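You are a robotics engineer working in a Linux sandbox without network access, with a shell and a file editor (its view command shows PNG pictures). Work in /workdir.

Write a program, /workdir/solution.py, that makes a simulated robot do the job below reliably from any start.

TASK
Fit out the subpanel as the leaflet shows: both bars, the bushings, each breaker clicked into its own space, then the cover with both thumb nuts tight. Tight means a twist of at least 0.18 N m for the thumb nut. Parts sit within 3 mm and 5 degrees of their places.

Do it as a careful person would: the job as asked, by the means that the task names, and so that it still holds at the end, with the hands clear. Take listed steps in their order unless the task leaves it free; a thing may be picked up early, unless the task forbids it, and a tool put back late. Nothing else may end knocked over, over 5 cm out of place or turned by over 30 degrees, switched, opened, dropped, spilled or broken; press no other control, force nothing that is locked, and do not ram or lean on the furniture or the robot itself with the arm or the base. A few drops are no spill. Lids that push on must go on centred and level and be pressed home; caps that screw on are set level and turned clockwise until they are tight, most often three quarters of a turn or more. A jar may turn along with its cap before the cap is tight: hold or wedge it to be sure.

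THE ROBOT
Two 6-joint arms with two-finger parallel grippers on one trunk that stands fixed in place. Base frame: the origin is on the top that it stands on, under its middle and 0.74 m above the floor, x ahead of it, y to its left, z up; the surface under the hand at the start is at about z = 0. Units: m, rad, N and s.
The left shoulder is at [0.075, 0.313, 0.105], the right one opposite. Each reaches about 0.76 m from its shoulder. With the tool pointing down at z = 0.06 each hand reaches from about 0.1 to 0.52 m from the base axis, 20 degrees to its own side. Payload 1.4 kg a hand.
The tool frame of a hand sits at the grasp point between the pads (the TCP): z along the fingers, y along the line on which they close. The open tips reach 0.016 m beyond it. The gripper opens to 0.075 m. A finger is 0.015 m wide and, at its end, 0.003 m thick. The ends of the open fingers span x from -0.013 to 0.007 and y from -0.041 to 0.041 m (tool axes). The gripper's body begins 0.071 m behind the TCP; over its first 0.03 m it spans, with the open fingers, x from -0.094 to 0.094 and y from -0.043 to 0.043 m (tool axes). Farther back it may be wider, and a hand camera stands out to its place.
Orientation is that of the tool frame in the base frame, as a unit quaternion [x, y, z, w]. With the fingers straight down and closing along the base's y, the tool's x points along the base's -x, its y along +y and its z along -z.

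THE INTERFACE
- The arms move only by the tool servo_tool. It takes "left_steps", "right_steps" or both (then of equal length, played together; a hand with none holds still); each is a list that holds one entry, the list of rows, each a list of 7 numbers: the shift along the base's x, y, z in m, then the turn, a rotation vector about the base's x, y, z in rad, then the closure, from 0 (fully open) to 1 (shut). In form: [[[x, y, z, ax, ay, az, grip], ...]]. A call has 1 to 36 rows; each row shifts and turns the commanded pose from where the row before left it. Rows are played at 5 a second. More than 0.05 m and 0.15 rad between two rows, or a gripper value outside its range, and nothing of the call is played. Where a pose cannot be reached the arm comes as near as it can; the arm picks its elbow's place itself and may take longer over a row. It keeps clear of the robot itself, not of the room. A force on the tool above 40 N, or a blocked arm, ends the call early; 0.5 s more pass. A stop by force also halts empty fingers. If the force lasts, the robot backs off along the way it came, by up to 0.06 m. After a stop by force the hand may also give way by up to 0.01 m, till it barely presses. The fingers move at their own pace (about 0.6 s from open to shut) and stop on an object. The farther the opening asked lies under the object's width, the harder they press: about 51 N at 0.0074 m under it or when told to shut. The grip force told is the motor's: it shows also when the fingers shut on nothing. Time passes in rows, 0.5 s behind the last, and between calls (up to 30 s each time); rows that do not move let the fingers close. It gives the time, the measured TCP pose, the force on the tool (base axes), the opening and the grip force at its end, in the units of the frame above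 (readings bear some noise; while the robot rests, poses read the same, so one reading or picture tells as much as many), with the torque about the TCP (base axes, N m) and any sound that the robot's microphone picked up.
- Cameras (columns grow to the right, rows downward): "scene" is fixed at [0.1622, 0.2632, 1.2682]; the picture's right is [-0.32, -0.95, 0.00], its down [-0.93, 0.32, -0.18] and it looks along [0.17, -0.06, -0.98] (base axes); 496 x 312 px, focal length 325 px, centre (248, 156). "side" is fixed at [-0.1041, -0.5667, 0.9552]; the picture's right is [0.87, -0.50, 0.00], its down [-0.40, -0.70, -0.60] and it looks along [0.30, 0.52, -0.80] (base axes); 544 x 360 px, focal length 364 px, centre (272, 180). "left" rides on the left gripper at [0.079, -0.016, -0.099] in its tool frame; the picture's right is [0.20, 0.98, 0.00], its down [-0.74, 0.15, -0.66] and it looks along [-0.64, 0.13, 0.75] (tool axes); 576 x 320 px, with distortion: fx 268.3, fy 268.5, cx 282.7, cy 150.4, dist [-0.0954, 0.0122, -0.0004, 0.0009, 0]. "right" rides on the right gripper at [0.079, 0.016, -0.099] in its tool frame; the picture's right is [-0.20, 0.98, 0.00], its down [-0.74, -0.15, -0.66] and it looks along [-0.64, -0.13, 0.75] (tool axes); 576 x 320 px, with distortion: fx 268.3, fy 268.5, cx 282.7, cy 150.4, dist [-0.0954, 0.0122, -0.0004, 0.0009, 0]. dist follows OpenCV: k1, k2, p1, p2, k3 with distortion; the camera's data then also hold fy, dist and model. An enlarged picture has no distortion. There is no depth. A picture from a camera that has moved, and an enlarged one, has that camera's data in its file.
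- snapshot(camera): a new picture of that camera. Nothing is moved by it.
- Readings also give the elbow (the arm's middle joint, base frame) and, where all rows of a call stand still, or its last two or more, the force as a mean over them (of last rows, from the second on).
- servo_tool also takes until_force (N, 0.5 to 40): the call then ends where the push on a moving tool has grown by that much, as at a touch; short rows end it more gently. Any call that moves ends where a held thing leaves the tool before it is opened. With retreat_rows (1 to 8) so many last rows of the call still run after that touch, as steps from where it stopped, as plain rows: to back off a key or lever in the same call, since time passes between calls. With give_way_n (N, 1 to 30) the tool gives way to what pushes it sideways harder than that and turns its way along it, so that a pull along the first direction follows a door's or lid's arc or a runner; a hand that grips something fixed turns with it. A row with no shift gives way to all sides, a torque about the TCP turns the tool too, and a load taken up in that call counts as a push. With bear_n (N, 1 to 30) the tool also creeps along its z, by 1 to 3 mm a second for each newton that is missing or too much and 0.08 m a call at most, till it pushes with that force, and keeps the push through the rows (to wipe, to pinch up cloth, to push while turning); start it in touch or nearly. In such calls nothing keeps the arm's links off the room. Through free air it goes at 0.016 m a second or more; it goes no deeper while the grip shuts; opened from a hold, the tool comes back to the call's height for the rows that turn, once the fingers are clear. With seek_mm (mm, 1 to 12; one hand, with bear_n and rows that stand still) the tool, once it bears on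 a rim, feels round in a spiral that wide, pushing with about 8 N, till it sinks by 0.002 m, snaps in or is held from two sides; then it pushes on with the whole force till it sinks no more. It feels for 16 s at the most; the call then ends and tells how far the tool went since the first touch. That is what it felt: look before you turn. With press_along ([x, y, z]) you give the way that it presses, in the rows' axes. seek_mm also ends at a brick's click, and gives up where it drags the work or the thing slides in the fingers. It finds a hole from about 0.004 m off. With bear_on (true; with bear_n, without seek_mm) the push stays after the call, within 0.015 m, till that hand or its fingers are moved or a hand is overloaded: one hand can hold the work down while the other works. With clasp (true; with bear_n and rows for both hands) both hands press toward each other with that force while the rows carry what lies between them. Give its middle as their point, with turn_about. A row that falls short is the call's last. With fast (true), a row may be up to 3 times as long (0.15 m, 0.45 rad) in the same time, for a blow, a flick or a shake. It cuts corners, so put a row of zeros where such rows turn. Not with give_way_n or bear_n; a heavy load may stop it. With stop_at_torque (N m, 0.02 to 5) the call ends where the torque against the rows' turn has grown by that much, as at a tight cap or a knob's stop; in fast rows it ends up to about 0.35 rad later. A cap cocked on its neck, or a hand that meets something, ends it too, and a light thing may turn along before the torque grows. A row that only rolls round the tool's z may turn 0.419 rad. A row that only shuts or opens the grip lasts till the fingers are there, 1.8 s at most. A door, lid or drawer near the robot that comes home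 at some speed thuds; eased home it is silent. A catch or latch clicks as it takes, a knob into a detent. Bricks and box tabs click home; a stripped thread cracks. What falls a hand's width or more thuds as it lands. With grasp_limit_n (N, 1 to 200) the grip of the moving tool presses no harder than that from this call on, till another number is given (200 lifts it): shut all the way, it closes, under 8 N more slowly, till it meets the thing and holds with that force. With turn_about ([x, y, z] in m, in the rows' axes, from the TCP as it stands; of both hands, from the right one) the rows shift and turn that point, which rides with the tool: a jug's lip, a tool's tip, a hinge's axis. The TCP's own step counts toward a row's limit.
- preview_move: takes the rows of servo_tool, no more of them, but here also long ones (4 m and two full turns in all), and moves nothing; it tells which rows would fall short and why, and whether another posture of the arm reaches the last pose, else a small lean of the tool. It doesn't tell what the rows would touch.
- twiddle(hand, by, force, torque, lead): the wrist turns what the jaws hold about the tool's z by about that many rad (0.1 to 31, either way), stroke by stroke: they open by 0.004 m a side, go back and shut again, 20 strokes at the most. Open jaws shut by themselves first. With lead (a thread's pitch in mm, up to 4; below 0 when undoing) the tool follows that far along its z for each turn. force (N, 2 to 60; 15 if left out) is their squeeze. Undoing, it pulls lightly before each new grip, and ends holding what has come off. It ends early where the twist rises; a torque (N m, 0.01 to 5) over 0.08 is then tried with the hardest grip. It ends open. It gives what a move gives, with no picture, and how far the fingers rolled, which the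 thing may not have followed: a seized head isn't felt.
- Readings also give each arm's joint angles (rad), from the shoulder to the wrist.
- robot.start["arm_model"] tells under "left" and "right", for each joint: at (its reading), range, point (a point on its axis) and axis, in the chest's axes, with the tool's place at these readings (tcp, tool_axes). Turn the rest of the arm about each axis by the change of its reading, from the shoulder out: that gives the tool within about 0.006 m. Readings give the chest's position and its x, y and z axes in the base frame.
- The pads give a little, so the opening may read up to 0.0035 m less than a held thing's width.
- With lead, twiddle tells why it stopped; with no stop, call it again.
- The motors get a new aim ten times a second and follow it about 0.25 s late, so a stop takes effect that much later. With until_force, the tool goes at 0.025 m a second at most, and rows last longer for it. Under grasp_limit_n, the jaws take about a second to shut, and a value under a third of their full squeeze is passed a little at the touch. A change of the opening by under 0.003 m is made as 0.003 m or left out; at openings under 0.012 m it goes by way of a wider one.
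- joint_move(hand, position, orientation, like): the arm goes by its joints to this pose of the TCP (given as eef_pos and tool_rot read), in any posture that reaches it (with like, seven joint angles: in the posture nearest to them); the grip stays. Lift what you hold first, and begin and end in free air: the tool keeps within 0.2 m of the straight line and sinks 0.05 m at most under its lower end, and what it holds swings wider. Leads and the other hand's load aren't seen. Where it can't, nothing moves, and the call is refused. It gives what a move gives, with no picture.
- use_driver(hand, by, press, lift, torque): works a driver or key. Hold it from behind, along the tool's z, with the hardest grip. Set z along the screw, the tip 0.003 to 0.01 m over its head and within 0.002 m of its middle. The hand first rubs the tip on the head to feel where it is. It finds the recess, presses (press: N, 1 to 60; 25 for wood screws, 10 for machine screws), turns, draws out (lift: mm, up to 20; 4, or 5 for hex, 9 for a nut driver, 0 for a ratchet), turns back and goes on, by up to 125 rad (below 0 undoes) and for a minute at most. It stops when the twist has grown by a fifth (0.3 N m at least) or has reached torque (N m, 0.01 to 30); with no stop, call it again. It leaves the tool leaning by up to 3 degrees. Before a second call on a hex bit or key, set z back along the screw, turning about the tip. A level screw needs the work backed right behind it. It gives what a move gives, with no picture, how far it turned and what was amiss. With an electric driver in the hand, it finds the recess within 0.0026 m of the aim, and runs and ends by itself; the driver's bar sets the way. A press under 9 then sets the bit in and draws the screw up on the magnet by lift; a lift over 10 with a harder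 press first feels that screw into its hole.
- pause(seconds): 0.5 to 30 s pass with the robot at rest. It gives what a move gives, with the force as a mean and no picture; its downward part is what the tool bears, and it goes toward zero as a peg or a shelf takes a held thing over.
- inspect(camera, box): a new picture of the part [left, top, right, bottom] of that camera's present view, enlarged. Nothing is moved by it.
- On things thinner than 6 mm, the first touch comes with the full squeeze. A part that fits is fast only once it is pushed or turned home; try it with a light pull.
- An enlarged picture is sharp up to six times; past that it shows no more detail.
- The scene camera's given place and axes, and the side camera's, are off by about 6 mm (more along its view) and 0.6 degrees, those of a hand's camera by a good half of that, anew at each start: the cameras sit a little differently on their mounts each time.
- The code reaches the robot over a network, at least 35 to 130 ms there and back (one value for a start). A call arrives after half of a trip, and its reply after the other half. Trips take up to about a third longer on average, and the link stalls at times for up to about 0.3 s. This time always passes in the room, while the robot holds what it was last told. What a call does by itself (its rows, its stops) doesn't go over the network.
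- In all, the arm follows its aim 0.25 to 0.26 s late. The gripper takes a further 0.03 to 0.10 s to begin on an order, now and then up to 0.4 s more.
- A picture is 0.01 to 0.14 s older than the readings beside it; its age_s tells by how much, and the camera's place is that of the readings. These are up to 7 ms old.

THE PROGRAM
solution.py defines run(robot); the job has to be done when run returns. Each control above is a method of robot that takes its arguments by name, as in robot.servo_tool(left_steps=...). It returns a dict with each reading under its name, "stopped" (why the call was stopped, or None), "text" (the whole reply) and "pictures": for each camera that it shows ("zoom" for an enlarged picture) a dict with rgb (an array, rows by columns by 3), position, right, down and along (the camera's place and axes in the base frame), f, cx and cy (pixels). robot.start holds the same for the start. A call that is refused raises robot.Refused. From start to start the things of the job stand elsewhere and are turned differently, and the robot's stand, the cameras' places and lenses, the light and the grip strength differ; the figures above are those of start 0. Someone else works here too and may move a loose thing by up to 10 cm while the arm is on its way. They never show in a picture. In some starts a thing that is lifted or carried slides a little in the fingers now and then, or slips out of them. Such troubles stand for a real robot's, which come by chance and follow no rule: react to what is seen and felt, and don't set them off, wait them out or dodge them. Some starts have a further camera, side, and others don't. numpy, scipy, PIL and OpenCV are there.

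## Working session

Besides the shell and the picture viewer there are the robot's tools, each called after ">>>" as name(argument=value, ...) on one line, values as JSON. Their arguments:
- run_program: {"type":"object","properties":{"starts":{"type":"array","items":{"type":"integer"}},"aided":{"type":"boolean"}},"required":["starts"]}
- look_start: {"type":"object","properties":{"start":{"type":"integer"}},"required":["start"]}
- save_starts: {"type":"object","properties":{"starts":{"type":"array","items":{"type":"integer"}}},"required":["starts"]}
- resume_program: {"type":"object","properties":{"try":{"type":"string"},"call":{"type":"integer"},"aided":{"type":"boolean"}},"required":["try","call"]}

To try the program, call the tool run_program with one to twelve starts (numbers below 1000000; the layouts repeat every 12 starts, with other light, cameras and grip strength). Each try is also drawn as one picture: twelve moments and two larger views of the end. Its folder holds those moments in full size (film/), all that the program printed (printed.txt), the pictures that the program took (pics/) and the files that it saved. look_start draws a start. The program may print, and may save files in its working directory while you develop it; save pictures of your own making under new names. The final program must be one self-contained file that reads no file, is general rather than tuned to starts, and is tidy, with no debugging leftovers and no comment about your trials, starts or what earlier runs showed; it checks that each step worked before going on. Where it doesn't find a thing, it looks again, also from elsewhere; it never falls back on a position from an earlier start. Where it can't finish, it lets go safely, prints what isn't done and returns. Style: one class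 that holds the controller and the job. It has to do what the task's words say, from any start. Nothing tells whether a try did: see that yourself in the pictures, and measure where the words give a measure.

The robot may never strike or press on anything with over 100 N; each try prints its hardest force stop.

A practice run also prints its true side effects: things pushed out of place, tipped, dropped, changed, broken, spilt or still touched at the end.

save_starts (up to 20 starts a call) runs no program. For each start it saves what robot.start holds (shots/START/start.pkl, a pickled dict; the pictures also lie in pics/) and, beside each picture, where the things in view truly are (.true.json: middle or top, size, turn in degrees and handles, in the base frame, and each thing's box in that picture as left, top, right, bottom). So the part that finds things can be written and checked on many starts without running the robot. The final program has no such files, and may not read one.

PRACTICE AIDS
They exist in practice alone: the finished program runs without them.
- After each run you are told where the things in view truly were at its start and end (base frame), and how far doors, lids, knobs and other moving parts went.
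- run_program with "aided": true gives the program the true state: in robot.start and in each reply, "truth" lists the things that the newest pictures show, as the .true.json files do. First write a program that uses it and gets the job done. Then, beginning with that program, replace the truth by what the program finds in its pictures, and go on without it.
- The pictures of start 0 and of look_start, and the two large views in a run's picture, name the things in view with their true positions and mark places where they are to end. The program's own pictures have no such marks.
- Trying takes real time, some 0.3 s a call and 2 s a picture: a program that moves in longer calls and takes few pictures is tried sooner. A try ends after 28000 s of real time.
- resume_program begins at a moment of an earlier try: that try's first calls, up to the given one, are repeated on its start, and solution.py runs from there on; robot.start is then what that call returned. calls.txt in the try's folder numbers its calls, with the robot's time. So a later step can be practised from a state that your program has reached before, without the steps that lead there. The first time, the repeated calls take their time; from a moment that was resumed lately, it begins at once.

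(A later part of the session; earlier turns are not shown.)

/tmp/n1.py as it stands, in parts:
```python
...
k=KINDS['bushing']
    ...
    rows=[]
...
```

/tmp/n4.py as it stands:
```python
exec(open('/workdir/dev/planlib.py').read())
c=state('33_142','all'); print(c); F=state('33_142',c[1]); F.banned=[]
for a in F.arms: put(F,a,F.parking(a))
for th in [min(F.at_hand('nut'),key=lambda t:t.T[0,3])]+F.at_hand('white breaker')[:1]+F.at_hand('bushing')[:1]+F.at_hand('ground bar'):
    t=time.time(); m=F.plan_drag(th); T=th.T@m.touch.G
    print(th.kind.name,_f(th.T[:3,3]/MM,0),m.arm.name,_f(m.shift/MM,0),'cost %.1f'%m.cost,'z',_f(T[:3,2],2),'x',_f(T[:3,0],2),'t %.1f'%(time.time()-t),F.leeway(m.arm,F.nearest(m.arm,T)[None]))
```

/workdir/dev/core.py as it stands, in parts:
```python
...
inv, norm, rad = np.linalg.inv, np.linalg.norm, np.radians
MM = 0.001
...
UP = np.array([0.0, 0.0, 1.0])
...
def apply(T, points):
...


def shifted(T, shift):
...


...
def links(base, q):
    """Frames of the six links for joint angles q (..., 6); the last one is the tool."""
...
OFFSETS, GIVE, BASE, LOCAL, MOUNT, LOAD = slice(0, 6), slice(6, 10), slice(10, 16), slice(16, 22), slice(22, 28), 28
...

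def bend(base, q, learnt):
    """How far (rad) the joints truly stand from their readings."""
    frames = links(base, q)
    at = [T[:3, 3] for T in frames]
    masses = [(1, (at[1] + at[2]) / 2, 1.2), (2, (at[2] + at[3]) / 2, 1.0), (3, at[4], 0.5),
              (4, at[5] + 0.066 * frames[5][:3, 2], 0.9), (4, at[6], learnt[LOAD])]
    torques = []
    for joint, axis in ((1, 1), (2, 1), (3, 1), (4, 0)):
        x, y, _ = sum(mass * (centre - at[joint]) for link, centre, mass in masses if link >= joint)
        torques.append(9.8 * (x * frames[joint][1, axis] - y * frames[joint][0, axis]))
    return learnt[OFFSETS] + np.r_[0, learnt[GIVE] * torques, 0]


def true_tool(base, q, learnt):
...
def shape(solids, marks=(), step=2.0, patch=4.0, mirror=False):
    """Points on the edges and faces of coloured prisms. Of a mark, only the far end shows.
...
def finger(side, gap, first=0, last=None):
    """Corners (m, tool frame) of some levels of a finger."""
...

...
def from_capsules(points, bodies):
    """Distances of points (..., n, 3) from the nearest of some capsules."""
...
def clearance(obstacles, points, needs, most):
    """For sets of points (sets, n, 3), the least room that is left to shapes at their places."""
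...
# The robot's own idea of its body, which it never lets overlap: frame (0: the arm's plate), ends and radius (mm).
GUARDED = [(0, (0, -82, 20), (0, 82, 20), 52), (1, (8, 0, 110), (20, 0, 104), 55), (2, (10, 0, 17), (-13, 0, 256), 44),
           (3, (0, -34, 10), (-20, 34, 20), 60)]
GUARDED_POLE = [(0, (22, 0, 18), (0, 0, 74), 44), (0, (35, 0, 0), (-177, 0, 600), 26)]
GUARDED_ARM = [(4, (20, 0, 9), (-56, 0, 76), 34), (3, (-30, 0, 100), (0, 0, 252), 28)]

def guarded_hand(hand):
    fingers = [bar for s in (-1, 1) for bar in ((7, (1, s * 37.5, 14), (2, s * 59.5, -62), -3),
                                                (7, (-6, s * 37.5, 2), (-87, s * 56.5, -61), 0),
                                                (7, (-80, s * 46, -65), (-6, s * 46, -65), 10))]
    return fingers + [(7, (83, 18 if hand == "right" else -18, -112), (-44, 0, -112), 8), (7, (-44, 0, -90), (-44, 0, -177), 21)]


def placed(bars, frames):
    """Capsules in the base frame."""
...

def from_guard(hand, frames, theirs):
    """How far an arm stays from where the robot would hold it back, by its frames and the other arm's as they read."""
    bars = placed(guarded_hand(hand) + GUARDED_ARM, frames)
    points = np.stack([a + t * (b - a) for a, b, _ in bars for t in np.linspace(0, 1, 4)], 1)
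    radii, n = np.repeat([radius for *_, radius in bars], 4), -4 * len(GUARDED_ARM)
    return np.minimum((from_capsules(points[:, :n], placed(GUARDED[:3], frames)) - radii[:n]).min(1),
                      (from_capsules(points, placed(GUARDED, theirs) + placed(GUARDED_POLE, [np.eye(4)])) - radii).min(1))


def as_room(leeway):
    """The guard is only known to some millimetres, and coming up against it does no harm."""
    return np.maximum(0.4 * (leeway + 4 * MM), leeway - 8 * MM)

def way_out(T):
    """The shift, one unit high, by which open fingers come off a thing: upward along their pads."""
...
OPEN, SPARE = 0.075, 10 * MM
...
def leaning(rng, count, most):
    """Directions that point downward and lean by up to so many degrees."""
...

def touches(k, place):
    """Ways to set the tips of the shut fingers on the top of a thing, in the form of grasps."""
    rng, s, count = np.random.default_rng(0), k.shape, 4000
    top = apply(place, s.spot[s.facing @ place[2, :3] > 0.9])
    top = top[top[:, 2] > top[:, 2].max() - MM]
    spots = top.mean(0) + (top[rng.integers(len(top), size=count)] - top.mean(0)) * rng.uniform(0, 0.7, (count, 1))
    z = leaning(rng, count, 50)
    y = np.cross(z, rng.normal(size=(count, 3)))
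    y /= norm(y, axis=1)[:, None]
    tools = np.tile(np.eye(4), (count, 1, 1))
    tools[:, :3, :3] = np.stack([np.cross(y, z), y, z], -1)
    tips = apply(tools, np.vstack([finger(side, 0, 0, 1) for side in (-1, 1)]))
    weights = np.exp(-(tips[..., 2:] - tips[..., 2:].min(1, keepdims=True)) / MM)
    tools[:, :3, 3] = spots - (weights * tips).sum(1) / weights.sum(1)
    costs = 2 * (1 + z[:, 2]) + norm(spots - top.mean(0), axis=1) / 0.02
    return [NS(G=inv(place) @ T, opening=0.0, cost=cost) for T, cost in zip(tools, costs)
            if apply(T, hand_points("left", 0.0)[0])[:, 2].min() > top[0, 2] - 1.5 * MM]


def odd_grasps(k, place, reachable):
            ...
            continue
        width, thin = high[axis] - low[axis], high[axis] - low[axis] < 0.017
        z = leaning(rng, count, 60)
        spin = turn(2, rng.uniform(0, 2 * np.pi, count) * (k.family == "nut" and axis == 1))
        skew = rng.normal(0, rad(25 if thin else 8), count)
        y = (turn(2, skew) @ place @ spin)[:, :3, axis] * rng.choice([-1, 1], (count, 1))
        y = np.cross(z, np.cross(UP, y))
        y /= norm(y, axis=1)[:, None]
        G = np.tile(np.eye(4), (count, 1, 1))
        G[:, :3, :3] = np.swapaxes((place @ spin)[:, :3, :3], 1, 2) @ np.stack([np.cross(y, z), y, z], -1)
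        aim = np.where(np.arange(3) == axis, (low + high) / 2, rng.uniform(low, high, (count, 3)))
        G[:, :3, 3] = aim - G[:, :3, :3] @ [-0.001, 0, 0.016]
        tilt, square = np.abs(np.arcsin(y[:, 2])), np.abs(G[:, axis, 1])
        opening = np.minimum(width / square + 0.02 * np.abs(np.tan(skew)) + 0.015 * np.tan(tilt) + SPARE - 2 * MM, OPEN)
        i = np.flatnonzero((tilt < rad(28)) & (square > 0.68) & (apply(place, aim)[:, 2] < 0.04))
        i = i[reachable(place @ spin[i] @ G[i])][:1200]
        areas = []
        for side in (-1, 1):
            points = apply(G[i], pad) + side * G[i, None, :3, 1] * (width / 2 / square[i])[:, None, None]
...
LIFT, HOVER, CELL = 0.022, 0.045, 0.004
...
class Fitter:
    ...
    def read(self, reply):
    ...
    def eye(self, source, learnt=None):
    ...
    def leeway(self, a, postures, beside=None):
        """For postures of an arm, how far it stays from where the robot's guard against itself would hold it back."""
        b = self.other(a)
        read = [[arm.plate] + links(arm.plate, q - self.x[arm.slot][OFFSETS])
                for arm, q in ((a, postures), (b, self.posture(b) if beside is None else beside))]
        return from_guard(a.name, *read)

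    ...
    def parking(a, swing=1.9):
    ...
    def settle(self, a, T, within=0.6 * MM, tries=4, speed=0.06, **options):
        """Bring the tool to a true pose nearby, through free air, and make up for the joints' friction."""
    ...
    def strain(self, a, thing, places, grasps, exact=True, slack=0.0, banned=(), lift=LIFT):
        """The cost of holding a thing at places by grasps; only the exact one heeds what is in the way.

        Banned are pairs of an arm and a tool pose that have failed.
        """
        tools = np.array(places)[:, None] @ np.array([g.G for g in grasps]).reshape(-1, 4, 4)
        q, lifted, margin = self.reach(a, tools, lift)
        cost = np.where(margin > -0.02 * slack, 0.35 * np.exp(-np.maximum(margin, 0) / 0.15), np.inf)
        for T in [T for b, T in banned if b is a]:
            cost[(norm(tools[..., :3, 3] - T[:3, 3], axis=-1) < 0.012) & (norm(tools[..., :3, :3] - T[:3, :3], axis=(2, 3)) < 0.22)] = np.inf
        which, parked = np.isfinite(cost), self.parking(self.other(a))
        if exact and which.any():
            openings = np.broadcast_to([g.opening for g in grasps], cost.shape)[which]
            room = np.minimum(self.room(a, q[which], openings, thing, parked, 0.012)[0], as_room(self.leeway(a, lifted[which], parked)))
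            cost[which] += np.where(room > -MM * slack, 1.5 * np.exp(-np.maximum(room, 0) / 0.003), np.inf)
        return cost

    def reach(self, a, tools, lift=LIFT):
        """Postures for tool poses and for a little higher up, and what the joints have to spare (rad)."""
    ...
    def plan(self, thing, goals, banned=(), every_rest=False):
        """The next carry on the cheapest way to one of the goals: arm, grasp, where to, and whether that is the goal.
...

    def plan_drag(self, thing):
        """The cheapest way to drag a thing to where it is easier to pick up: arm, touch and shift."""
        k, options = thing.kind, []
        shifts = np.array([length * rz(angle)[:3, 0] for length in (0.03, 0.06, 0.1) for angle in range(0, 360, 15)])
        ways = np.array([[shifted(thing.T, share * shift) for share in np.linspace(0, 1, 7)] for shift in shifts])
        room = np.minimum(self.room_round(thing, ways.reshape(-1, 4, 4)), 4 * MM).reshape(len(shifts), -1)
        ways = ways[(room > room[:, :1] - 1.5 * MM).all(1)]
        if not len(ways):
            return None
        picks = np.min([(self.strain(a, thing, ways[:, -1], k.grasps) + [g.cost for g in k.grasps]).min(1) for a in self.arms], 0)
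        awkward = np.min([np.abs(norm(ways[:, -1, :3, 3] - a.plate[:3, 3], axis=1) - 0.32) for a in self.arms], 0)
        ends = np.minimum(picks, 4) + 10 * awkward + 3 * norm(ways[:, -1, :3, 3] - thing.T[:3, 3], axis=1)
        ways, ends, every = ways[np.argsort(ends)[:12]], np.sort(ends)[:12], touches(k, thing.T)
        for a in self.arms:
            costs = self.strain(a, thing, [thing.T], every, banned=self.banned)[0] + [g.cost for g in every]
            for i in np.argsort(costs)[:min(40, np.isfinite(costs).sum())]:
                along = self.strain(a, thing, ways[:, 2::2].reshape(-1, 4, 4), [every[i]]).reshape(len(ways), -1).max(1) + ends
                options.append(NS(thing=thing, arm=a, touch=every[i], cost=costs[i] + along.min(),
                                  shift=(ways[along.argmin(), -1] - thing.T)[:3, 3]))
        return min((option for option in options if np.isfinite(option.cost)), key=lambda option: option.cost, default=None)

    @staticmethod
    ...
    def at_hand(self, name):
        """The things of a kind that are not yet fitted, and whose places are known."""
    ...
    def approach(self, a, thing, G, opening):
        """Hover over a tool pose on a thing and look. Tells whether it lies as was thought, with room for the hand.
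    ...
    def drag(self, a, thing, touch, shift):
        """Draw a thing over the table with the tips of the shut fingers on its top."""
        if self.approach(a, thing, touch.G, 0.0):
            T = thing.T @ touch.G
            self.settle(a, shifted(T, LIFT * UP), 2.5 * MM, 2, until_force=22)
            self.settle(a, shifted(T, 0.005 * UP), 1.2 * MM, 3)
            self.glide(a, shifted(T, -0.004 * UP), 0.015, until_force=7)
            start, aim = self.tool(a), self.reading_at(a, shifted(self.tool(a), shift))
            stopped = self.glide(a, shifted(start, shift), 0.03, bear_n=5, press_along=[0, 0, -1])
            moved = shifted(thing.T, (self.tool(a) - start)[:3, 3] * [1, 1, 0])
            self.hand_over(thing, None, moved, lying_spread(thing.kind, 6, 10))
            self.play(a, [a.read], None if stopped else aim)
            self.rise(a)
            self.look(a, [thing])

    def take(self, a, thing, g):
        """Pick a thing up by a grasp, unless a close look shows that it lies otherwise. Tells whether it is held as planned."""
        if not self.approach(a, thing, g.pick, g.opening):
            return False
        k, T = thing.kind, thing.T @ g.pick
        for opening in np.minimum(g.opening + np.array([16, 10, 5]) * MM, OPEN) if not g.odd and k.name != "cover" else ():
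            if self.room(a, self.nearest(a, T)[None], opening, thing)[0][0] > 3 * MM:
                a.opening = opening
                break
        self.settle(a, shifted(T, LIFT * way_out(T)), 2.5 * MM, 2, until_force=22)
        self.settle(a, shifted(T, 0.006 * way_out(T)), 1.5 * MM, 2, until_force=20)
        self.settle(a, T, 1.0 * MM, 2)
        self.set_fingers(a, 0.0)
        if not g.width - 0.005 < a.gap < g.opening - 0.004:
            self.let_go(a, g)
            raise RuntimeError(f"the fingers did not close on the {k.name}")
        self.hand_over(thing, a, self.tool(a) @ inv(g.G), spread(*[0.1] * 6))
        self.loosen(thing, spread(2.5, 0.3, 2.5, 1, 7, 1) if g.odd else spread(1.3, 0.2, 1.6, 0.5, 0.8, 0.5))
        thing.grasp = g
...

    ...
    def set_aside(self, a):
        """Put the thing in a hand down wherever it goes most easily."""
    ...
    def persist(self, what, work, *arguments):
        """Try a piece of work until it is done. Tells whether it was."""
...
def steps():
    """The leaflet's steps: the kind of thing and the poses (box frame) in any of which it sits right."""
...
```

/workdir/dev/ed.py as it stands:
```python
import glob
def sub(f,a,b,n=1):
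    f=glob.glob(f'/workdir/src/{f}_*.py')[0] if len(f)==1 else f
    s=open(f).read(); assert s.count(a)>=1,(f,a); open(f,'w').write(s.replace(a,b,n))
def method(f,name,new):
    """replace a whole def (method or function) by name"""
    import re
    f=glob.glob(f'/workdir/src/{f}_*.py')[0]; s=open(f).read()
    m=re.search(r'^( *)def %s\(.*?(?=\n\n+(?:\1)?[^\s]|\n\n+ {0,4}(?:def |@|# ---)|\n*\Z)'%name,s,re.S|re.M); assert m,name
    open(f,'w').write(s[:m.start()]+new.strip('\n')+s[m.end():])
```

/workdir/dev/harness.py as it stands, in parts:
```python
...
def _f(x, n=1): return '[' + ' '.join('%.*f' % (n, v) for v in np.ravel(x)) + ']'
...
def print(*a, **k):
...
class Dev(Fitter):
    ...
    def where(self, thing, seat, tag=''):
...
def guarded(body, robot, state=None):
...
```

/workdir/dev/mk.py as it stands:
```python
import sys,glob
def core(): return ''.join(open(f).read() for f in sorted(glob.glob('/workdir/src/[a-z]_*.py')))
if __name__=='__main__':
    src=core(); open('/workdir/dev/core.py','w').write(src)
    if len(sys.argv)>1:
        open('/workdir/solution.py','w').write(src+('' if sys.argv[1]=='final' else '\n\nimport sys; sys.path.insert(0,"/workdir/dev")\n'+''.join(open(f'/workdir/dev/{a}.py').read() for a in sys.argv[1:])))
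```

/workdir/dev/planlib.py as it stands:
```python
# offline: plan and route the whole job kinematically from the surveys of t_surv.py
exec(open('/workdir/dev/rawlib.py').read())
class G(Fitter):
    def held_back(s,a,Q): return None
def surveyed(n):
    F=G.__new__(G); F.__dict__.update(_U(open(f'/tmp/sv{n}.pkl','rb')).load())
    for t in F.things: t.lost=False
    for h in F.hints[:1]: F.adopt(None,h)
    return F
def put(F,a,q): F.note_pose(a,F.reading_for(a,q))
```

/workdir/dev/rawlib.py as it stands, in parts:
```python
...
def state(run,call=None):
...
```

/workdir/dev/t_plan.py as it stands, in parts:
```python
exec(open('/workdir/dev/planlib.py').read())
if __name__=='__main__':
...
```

```bash
cd /workdir/dev; cat > /tmp/e5.py <<'EOF'
import sys; sys.path.insert(0,'/workdir/dev')
from ed import *
sub('e','''GUARDED = [(0, (0, -82, 20), (0, 82, 20), 52), (1, (8, 0, 110), (20, 0, 104), 55), (2, (10, 0, 17), (-13, 0, 256), 44),
           (3, (0, -34, 10), (-20, 34, 20), 60)]
GUARDED_POLE = [(0, (22, 0, 18), (0, 0, 74), 44), (0, (35, 0, 0), (-177, 0, 600), 26)]''','''GUARDED = [(1, (11, 0, 117), (24, 0, 106), 51), (2, (14, 0, 30), (-33, 0, 252), 45), (3, (0, -34, 10), (-20, 34, 20), 62)]
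GUARDED_POLE = [(0, (22, 0, 18), (0, 0, 74), 46), (0, (35, 0, 0), (-177, 0, 600), 28)]''')
method('e','guarded_hand','''
def guarded_hand(hand):
    """The fingers count as wide open."""
    fingers = [bar for s in (-1, 1) for bar in ((7, (2, s * 38, 7), (3, s * 52, -61), -1),
                                                (7, (-11, s * 36, 6), (-84, s * 61, -64), -4),
                                                (7, (-84, s * 50, -68), (-3, s * 51, -65), 6))]
    return fingers + [(7, (78, 18 if hand == "right" else -18, -113), (-44, 0, -112), 8), (7, (-44, 0, -90), (-44, 0, -177), 20)]
''')
method('e','from_guard','''
def from_guard(hand, frames, theirs):
    """How far an arm stays from where the robot would hold it back, by its frames and the other arm's as they read."""
    bars = placed(guarded_hand(hand) + GUARDED_ARM, frames)
    points = np.stack([a + t * (b - a) for a, b, _ in bars for t in np.linspace(0, 1, 5)], 1)
    radii, n = np.repeat([radius for *_, radius in bars], 5), -5 * len(GUARDED_ARM)
    beyond = np.abs(np.abs(points) - np.abs(frames[0][:3, 3]) - 0.031 * UP) - [0.028, 0.096, 0.018]
    feet = norm(np.maximum(beyond, 0), axis=-1) - 0.021
    others = from_capsules(points, placed(GUARDED, theirs) + placed(GUARDED_POLE, [np.eye(4)]))
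    return np.minimum((from_capsules(points[:, :n], placed(GUARDED[:2], frames)) - radii[:n]).min(1),
                      (np.minimum(feet, others) - radii).min(1))
''')
sub('e','''    beyond = np.abs(np.abs(points) - np.abs(frames[0][:3, 3]) - 0.031 * UP) - [0.028, 0.096, 0.018]
    feet = norm(np.maximum(beyond, 0), axis=-1) - 0.021
''','''    feet = np.min([norm(np.maximum(np.abs(points - plate[:3, 3] - 0.031 * UP) - [0.028, 0.096, 0.018], 0), axis=-1)
                   for plate in (frames[0], theirs[0])], 0) - 0.021
''')
sub('e','rng, s, count = np.random.default_rng(0), k.shape, 4000','rng, s = np.random.default_rng(count), k.shape')
sub('e','def touches(k, place):','def touches(k, place, count):')
sub('e','rng.uniform(0, 0.7, (count, 1))\n    z = leaning(rng, count, 50)','rng.uniform(0, 0.85, (count, 1))\n    z = leaning(rng, count, 58)')
sub('g','def plan_drag(self, thing):','def plan_drag(self, thing, count=3000):')
sub('g','touches(k, thing.T)','touches(k, thing.T, count)')
sub('g','''        return min((option for option in options if np.isfinite(option.cost)), key=lambda option: option.cost, default=None)
''','''        best = min(options, key=lambda option: option.cost, default=NS(cost=np.inf))
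        if best.cost > 3.5 and count < 30000:
            return self.plan_drag(thing, 20 * count)
        return best if np.isfinite(best.cost) else None
''')
sub('g','''            room = np.minimum(self.room(a, q[which], openings, thing, parked, 0.012)[0], as_room(self.leeway(a, lifted[which], parked)))
            cost[which] += np.where(room > -MM * slack, 1.5 * np.exp(-np.maximum(room, 0) / 0.003), np.inf)
''','''            q, lifted = q[which], lifted[which]
            room = np.concatenate([np.minimum(self.room(a, q[i], openings[i], thing, parked, 0.012)[0], as_room(self.leeway(a, lifted[i], parked)))
                                   for i in np.array_split(np.arange(len(q)), 1 + len(q) // 1000)])
            cost[which] += np.where(room > -MM * slack, 1.5 * np.exp(-np.maximum(room, 0) / 0.003), np.inf)
''')
EOF
python3 /tmp/e5.py; python3 mk.py harness x7; python3 /tmp/n4.py; python3 /tmp/n1.py 9 10 | cut -c1-150
```

```text
[105, 145, 204, 218, 254, 266, 302, 314, 350, 362, 398, 410, 446, 458, 494, 506, 542, 554, 590, 602, 638, 650, 686, 698, 734, 746, 758, 770]
nut [125 -373 0] right [-0 -100 0] cost 3.5 z [0.50 0.27 -0.82] x [-0.70 0.69 -0.19] t 14.4 [0.0023]
white breaker [404 -609 12] right [0 100 0] cost 1.5 z [0.07 -0.15 -0.99] x [-0.71 -0.70 0.06] t 1.2 [0.2509]
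bushing [510 16 -0] right [-87 50 0] cost 1.7 z [0.29 0.10 -0.95] x [0.47 -0.88 0.05] t 2.5 [0.2498]
ground bar [574 -37 -0] right [-97 -26 0] cost 2.5 z [0.54 0.11 -0.84] x [0.36 -0.93 0.11] t 2.4 [0.2737]
layout 9 box [241.6 -306.7 0.0][-0.0 -0.0 -0.6]
   r ax0 lean 25 z[-0.4 0.0] short 15 margin 0.08 -0.01 q [-0.03 -0.10 2.18 1.51 0.01 -0.02] leeway [8.8 18.1] room 4.1
   r ax0 lean 30 z[-0.5 0.0] short 15 margin 0.05 -0.04 q [-0.03 -0.01 2.16 1.54 0.01 -0.02] leeway [13.2 21.3] room 3.9
   r ax0 lean 35 z[-0.6 0.0] short 15 margin 0.03 -0.07 q [-0.03 0.07 2.13 1.56 0.01 -0.02] leeway [17.2 23.0] room 3.7
   r ax0 lean 20 z[-0.3 0.0] short 14 margin 0.11 0.01 q [-0.04 -0.18 2.21 1.49 0.01 -0.02] leeway [4.1 14.5] room 3.3
   r ax0 lean 40 z[-0.6 0.0] short 15 margin -0.00 -0.09 q [-0.03 0.15 2.11 1.59 0.01 -0.02] leeway [20.7 23.5] room 3.2
   r ax0 lean 15 z[-0.3 0.0] short 14 margin 0.13 0.04 q [-0.04 -0.27 2.23 1.46 0.01 -0.03] leeway [-0.9 10.7] room 1.3
layout 10 box [228.1 -290.8 0.0][0.0 0.0 -0.2]
   r ax0 lean 25 z[-0.4 0.0] short 15 margin 0.08 -0.02 q [0.05 -0.15 2.22 1.52 -0.02 0.05] leeway [6.3 7.8] room 4.1
   r ax0 lean 30 z[-0.5 0.0] short 15 margin 0.05 -0.04 q [0.05 -0.06 2.20 1.54 -0.03 0.04] leeway [9.9 8.4] room 3.9
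   r ax0 lean 35 z[-0.6 0.0] short 15 margin 0.03 -0.06 q [0.04 0.02 2.18 1.56 -0.03 0.04] leeway [13.3 9.0] room 3.7
   r ax0 lean 40 z[-0.6 0.0] short 15 margin 0.01 -0.09 q [0.04 0.10 2.17 1.58 -0.03 0.03] leeway [15.3 9.5] room 3.2
   r ax0 lean 45 z[-0.7 0.0] short 15 margin -0.02 -0.11 q [0.04 0.18 2.15 1.60 -0.03 0.03] leeway [15.6 9.8] room 2.8
   r ax0 lean 20 z[-0.3 0.0] short 14 margin 0.10 0.00 q [0.05 -0.24 2.25 1.50 -0.02 0.05] leeway [2.6 7.1] room 2.7
```

```bash
cd /workdir/dev; python3 - <<'EOF'
from ed import *
sub('h','''            self.settle(a, shifted(T, LIFT * UP), 2.5 * MM, 2, until_force=22)
            self.settle(a, shifted(T, 0.005 * UP), 1.2 * MM, 3)''','''            self.settle(a, shifted(T, LIFT * way_out(T)), 2.5 * MM, 2, until_force=22)
            self.settle(a, shifted(T, 0.004 * UP), 1.2 * MM, 3)''')
EOF
cat > x7.py <<'EOF'
def body(F):
    F.SAME=15
    def one():
        th=min(F.at_hand('nut'),key=lambda t:t.T[0,3]); m=F.plan_drag(th); F.drag(m.arm,m.thing,m.touch,m.shift)
        a=F.arms[1]; c=F.plan(th,[F.box.T@s for s in steps()[-1][1]]); F.take(c.arm,th,c.grasp); F.set_aside(c.arm)
    F.persist('drag',one)
def run(robot): guarded(body,robot,'/workdir/runs/033_start142/state_105.pkl')
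EOF
python3 mk.py harness x7
```

```text
(no output)
```

>>> resume_program(try="033_start142", call=105)

```text
start 142: the program ran to its end; ended at 388 s after 29 calls; force stops 0; side effects: none; picture: runs/037_start142/film.png
truly, at the start (base frame, m): neutral bar middle [0.352, 0.245, 0.008], turned 142.0 degrees; ground bar middle [0.574, -0.039, 0.008], turned -7.0 degrees; cable bushing middle [0.511, 0.014, 0.013], turned 105.0 degrees; cable bushing middle [0.42, -0.367, 0.013], turned -109.0 degrees; cable bushing middle [0.449, -0.287, 0.013], turned 121.0 degrees; subpanel cover middle [0.235, 0.011, 0.02], turned -167.0 degrees; orange double breaker middle [0.212, -0.808, 0.025], turned -131.0 degrees; yellow breaker middle [0.292, -0.503, 0.012], turned 175.0 degrees; white breaker middle [0.396, -0.644, 0.012], turned 84.0 degrees; blue breaker middle [0.296, -0.595, 0.012], turned 98.0 degrees; yellow breaker middle [0.355, -0.799, 0.012], turned -64.0 degrees; yellow breaker middle [0.117, -0.697, 0.012], turned 175.0 degrees; white breaker middle [0.099, -0.557, 0.012], turned -104.0 degrees; thumb nut middle [0.123, -0.373, 0.008], turned 149.0 degrees; thumb nut middle [0.43, -0.487, 0.008], turned 102.0 degrees
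truly, at the end (base frame, m): neutral bar middle [0.352, 0.245, 0.008], turned 142.0 degrees; ground bar middle [0.574, -0.039, 0.008], turned -7.0 degrees; cable bushing middle [0.511, 0.014, 0.013], turned 105.0 degrees; cable bushing middle [0.42, -0.367, 0.013], turned -109.0 degrees; cable bushing middle [0.449, -0.287, 0.013], turned 121.0 degrees; subpanel cover middle [0.235, 0.011, 0.02], turned -167.0 degrees; orange double breaker middle [0.212, -0.808, 0.025], turned -131.0 degrees; yellow breaker middle [0.292, -0.503, 0.012], turned 175.0 degrees; white breaker middle [0.396, -0.644, 0.012], turned 84.0 degrees; blue breaker middle [0.296, -0.595, 0.012], turned 98.0 degrees; yellow breaker middle [0.355, -0.799, 0.012], turned -64.0 degrees; yellow breaker middle [0.117, -0.697, 0.012], turned 175.0 degrees; white breaker middle [0.099, -0.557, 0.012], turned -104.0 degrees; thumb nut middle [0.123, -0.373, 0.008], turned 149.0 degrees; thumb nut middle [0.43, -0.487, 0.008], turned 102.0 degrees
EXC AttributeError("'NoneType' object has no attribute 'arm'")
```

```bash
cd /workdir; grep -v "obs\|PIC\|RECOV\|TEXT" runs/037_start142/log.txt | cut -c1-170 | head -50
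```

```text
 105   211 STEP drag
 105   211 DRAG nut right [125 -373 0] [-0 -100 0] z [0.50 0.27 -0.82]
 106   230   mv l 18 [-33.1 554.4 258.8] miss [1.8 -2.1 1.5][-0.5 -0.9 0.4] F [1 -0 -0] gap 75.0    
 107   231   mv r 1 [-14.0 -559.9 253.4] miss [-0.5 0.1 0.0][0.0 -0.0 -0.1] F [-0 0 0] gap 0.0    
 108   231   HELDBACK 1 of 24 leeway 2.2
 108   231 !! TROUBLE drag RuntimeError('the right arm finds no clear way')
 108   231 DRAG nut right [125 -373 0] [-0 -100 0] z [0.38 0.18 -0.91]
 109   231   HELDBACK 1 of 21 leeway 4.0
 109   231 !! TROUBLE drag RuntimeError('the right arm finds no clear way')
 109   231 DRAG nut right [125 -373 0] [-0 -100 0] z [0.57 0.30 -0.76]
 110   231   HELDBACK 1 of 24 leeway 3.6
 110   231 !! TROUBLE drag RuntimeError('the right arm finds no clear way')
 110   231 DRAG nut right [125 -373 0] [-0 -100 0] z [0.57 0.15 -0.81]
 111   231   HELDBACK 1 of 24 leeway -3.4
 111   231 !! TROUBLE drag RuntimeError('the right arm finds no clear way')
 111   231 DRAG nut right [125 -373 0] [-0 -100 0] z [0.45 0.35 -0.82]
 112   231   HELDBACK 2 of 20 leeway -3.9
 112   231 !! TROUBLE drag RuntimeError('the right arm finds no clear way')
 112   231 DRAG nut right [125 -373 0] [-0 -100 0] z [0.69 0.19 -0.70]
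 113   231   HELDBACK 1 of 22 leeway -0.4
 113   231 !! TROUBLE drag RuntimeError('the right arm finds no clear way')
 113   231 DRAG nut right [125 -373 0] [-0 -100 0] z [0.71 0.20 -0.67]
 114   231   HELDBACK 3 of 30 leeway -1.8
 115   231   HELDBACK 3 of 27 leeway -1.8
 116   231   HELDBACK 3 of 24 leeway -1.8
 117   231   HELDBACK 3 of 27 leeway -1.8
 118   231   HELDBACK 2 of 22 leeway -1.8
 118   231 !! TROUBLE drag RuntimeError('the right arm finds no clear way')
 118   231 DRAG nut right [125 -373 0] [-0 -100 0] z [0.52 0.33 -0.79]
 119   231   HELDBACK 1 of 27 leeway -1.4
 119   231 !! TROUBLE drag RuntimeError('the right arm finds no clear way')
 119   231 DRAG nut right [125 -373 0] [-0 -100 0] z [0.62 0.44 -0.65]
 120   231   HELDBACK 1 of 21 leeway 5.0
 120   231 !! TROUBLE drag RuntimeError('the right arm finds no clear way')
 120   231 DRAG nut right [125 -373 0] [-0 -100 0] z [0.59 0.45 -0.67]
 121   231   HELDBACK 1 of 22 leeway -0.5
 121   231 !! TROUBLE drag RuntimeError('the right arm finds no clear way')
 121   231 DRAG nut right [125 -373 0] [-0 -100 0] z [0.73 0.31 -0.61]
 122   231   HELDBACK 3 of 22 leeway 1.9
 123   231   HELDBACK 3 of 27 leeway 1.9
 124   231   HELDBACK 3 of 24 leeway 1.9
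 125   231   HELDBACK 3 of 29 leeway 1.9
 126   231   HELDBACK 4 of 26 leeway 1.9
 127   231   HELDBACK 3 of 26 leeway 1.9
 128   231   HELDBACK 3 of 23 leeway 1.9
 129   231   HELDBACK 3 of 25 leeway 1.9
 130   231   HELDBACK 3 of 25 leeway 1.9
 131   231   HELDBACK 3 of 29 leeway 1.9
 132   231   HELDBACK 3 of 25 leeway 1.9
 133   231   HELDBACK 2 of 23 leeway 1.9
```

```bash
cd /workdir/dev; python3 - <<'EOF'
from ed import *
method('a','bend','''
def bend(base, q, learnt):
    """How far (rad) the joints truly stand from their readings."""
    frames = links(base, q)
    at = [T[..., :3, 3] for T in frames]
    masses = [(1, (at[1] + at[2]) / 2, 1.2), (2, (at[2] + at[3]) / 2, 1.0), (3, at[4], 0.5),
              (4, at[5] + 0.066 * frames[5][..., :3, 2], 0.9), (4, at[6], learnt[LOAD])]
    angles = np.zeros(np.shape(q)) + learnt[OFFSETS]
    for joint, axis, give in zip((1, 2, 3, 4), (1, 1, 1, 0), learnt[GIVE]):
        arm = sum(mass * (centre - at[joint]) for link, centre, mass in masses if link >= joint)
        angles[..., joint] += give * 9.8 * (arm[..., 0] * frames[joint][..., 1, axis] - arm[..., 1] * frames[joint][..., 0, axis])
    return angles
''')
sub('g','links(arm.plate, q - self.x[arm.slot][OFFSETS])','links(arm.plate, q - bend(arm.plate, q, self.x[arm.slot]))')
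method('e','touches','''
def touches(k, place, count):
    """Ways to set the tips of the shut fingers, or of one open finger, on the top of a thing, in the form of grasps."""
    rng, s, found = np.random.default_rng(count), k.shape, []
    top = apply(place, s.spot[s.facing @ place[2, :3] > 0.9])
    top = top[top[:, 2] > top[:, 2].max() - MM]
    for opening, sides in ((0.0, (-1, 1)), (OPEN, (-1,)), (OPEN, (1,))):
        spots = top.mean(0) + (top[rng.integers(len(top), size=count)] - top.mean(0)) * rng.uniform(0, 0.7, (count, 1))
        z = leaning(rng, count, 55)
        y = np.cross(z, rng.normal(size=(count, 3)))
        tools = axes_of(y / norm(y, axis=1)[:, None], z)
        tips = apply(tools, np.vstack([finger(side, opening, 0, 1) for side in sides]))
        weights = np.exp(-(tips[..., 2:] - tips[..., 2:].min(1, keepdims=True)) / MM)
        tools[:, :3, 3] = spots - (weights * tips).sum(1) / weights.sum(1)
        points = apply(tools, np.vstack([finger(side, opening) for side in (-1, 1)]))
        points[points[..., 2] > top[0, 2] - 1.5 * MM] += UP
        free = clearance([(s, place, 0)], points, np.zeros(points.shape[1]), 0.01) > 6 * MM
        costs = 2 * (1 + z[:, 2]) + norm(spots - top.mean(0), axis=1) / 0.02 + 5 * opening
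        found += [NS(G=G, opening=opening, cost=cost) for G, cost in zip(inv(place) @ tools[free], costs[free])]
    return found
''')
sub('e','''def touches(''','''def axes_of(y, z):
    """Poses at the origin, by their y and z axes."""
    T = np.tile(np.eye(4), (len(y), 1, 1))
    T[:, :3, :3] = np.stack([np.cross(y, z), y, z], -1)
    return T


def touches(''')
sub('e','''        G = np.tile(np.eye(4), (count, 1, 1))
        G[:, :3, :3] = np.swapaxes((place @ spin)[:, :3, :3], 1, 2) @ np.stack([np.cross(y, z), y, z], -1)
''','''        G = inv(place @ spin) @ axes_of(y, z)
''')
sub('g','def plan_drag(self, thing, count=3000):','def plan_drag(self, thing, count=1500):')
sub('g','if best.cost > 3.5 and count < 30000:\n            return self.plan_drag(thing, 20 * count)','if best.cost > 3 and count < 10000:\n            return self.plan_drag(thing, 10 * count)')
sub('h','self.approach(a, thing, touch.G, 0.0)','self.approach(a, thing, touch.G, touch.opening)')
sub('h','''"""Draw a thing over the table with the tips of the shut fingers on its top."""''','''"""Draw a thing over the table with a fingertip on its top."""''')
EOF
python3 mk.py harness x7; python3 /tmp/n4.py | tail -4
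```

```text
nut [125 -373 0] right [-0 -100 0] cost 3.3 z [0.54 0.27 -0.80] x [-0.58 0.81 -0.11] t 16.5 [0.0043]
white breaker [404 -609 12] right [0 100 0] cost 1.5 z [0.05 -0.11 -0.99] x [0.55 0.83 -0.07] t 1.4 [0.2445]
bushing [510 16 -0] right [-87 50 0] cost 1.7 z [0.16 0.37 -0.92] x [0.60 -0.78 -0.20] t 2.8 [0.2596]
ground bar [574 -37 -0] right [-97 -26 0] cost 2.5 z [0.51 0.01 -0.86] x [-0.28 -0.94 -0.18] t 2.6 [0.2547]
```

```bash
cd /workdir/dev; cat > /tmp/n9.py <<'EOF'
exec(open('/workdir/dev/planlib.py').read())
F=state('33_142',105); F.banned=[]; a=F.arms[1]; put(F,F.arms[0],F.parking(F.arms[0]))
th=min(F.at_hand('nut'),key=lambda t:t.T[0,3]); ev=touches(th.kind,th.T,40000); c=F.strain(a,th,[th.T],ev)[0]; i=np.flatnonzero(np.isfinite(c)); print(len(ev),len(i),sum(ev[j].opening>0 for j in i))
T=np.array([th.T@ev[j].G for j in i]); q,ql,m=F.reach(a,T); l=np.minimum(F.leeway(a,q),F.leeway(a,ql)); F.leeway=lambda a,Q,b=None:np.ones(len(Q)); r=F.room(a,q,np.array([ev[j].opening for j in i]),th)[0]
for j in np.argsort(-np.minimum(l/3,r))[:12]: print(ev[i[j]].opening,'z',_f(T[j,:3,2],2),'x',_f(T[j,:3,0],2),'tcp',_f(T[j,:3,3]/MM,0),'lee %.1f room %.1f m %.2f cost %.1f'%(l[j]/MM,r[j]/MM,m[j],ev[i[j]].cost))
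EOF
python3 /tmp/n9.py
```

```text
119794 138 40
0.0 z [0.50 0.28 -0.82] x [-0.66 0.73 -0.15] tcp [122 -379 30] lee 4.5 room 2.1 m 0.22 cost 0.4
0.0 z [0.48 0.31 -0.82] x [-0.65 0.76 -0.09] tcp [121 -380 29] lee 3.7 room 1.3 m 0.23 cost 0.5
0.0 z [0.64 0.21 -0.74] x [-0.53 0.82 -0.23] tcp [121 -382 29] lee 2.9 room 12.5 m 0.20 cost 0.7
0.0 z [0.51 0.36 -0.78] x [-0.73 0.67 -0.16] tcp [120 -381 29] lee 2.6 room 2.8 m 0.19 cost 0.5
0.0 z [0.49 0.32 -0.81] x [-0.75 0.62 -0.21] tcp [121 -380 30] lee 2.4 room 1.9 m 0.20 cost 0.4
0.0 z [0.44 0.38 -0.81] x [-0.74 0.66 -0.09] tcp [118 -375 29] lee 2.2 room 0.9 m 0.20 cost 0.6
0.0 z [0.58 0.23 -0.78] x [-0.57 0.81 -0.17] tcp [119 -378 29] lee 2.1 room 9.8 m 0.21 cost 0.4
0.0 z [0.51 0.25 -0.82] x [-0.66 0.73 -0.19] tcp [125 -378 30] lee 3.8 room 0.7 m 0.23 cost 0.6
0.0 z [0.50 0.34 -0.80] x [-0.75 0.64 -0.19] tcp [120 -380 30] lee 2.0 room 2.3 m 0.19 cost 0.5
0.0 z [0.61 0.33 -0.72] x [-0.60 0.79 -0.14] tcp [121 -381 28] lee 1.9 room 7.0 m 0.17 cost 0.7
0.075 z [0.05 -0.39 -0.92] x [-0.16 0.91 -0.39] tcp [169 -369 31] lee 2.4 room 0.5 m 0.34 cost 0.9
0.075 z [0.20 -0.12 -0.97] x [-0.27 0.95 -0.17] tcp [164 -359 38] lee 2.1 room 0.4 m 0.37 cost 0.7
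```

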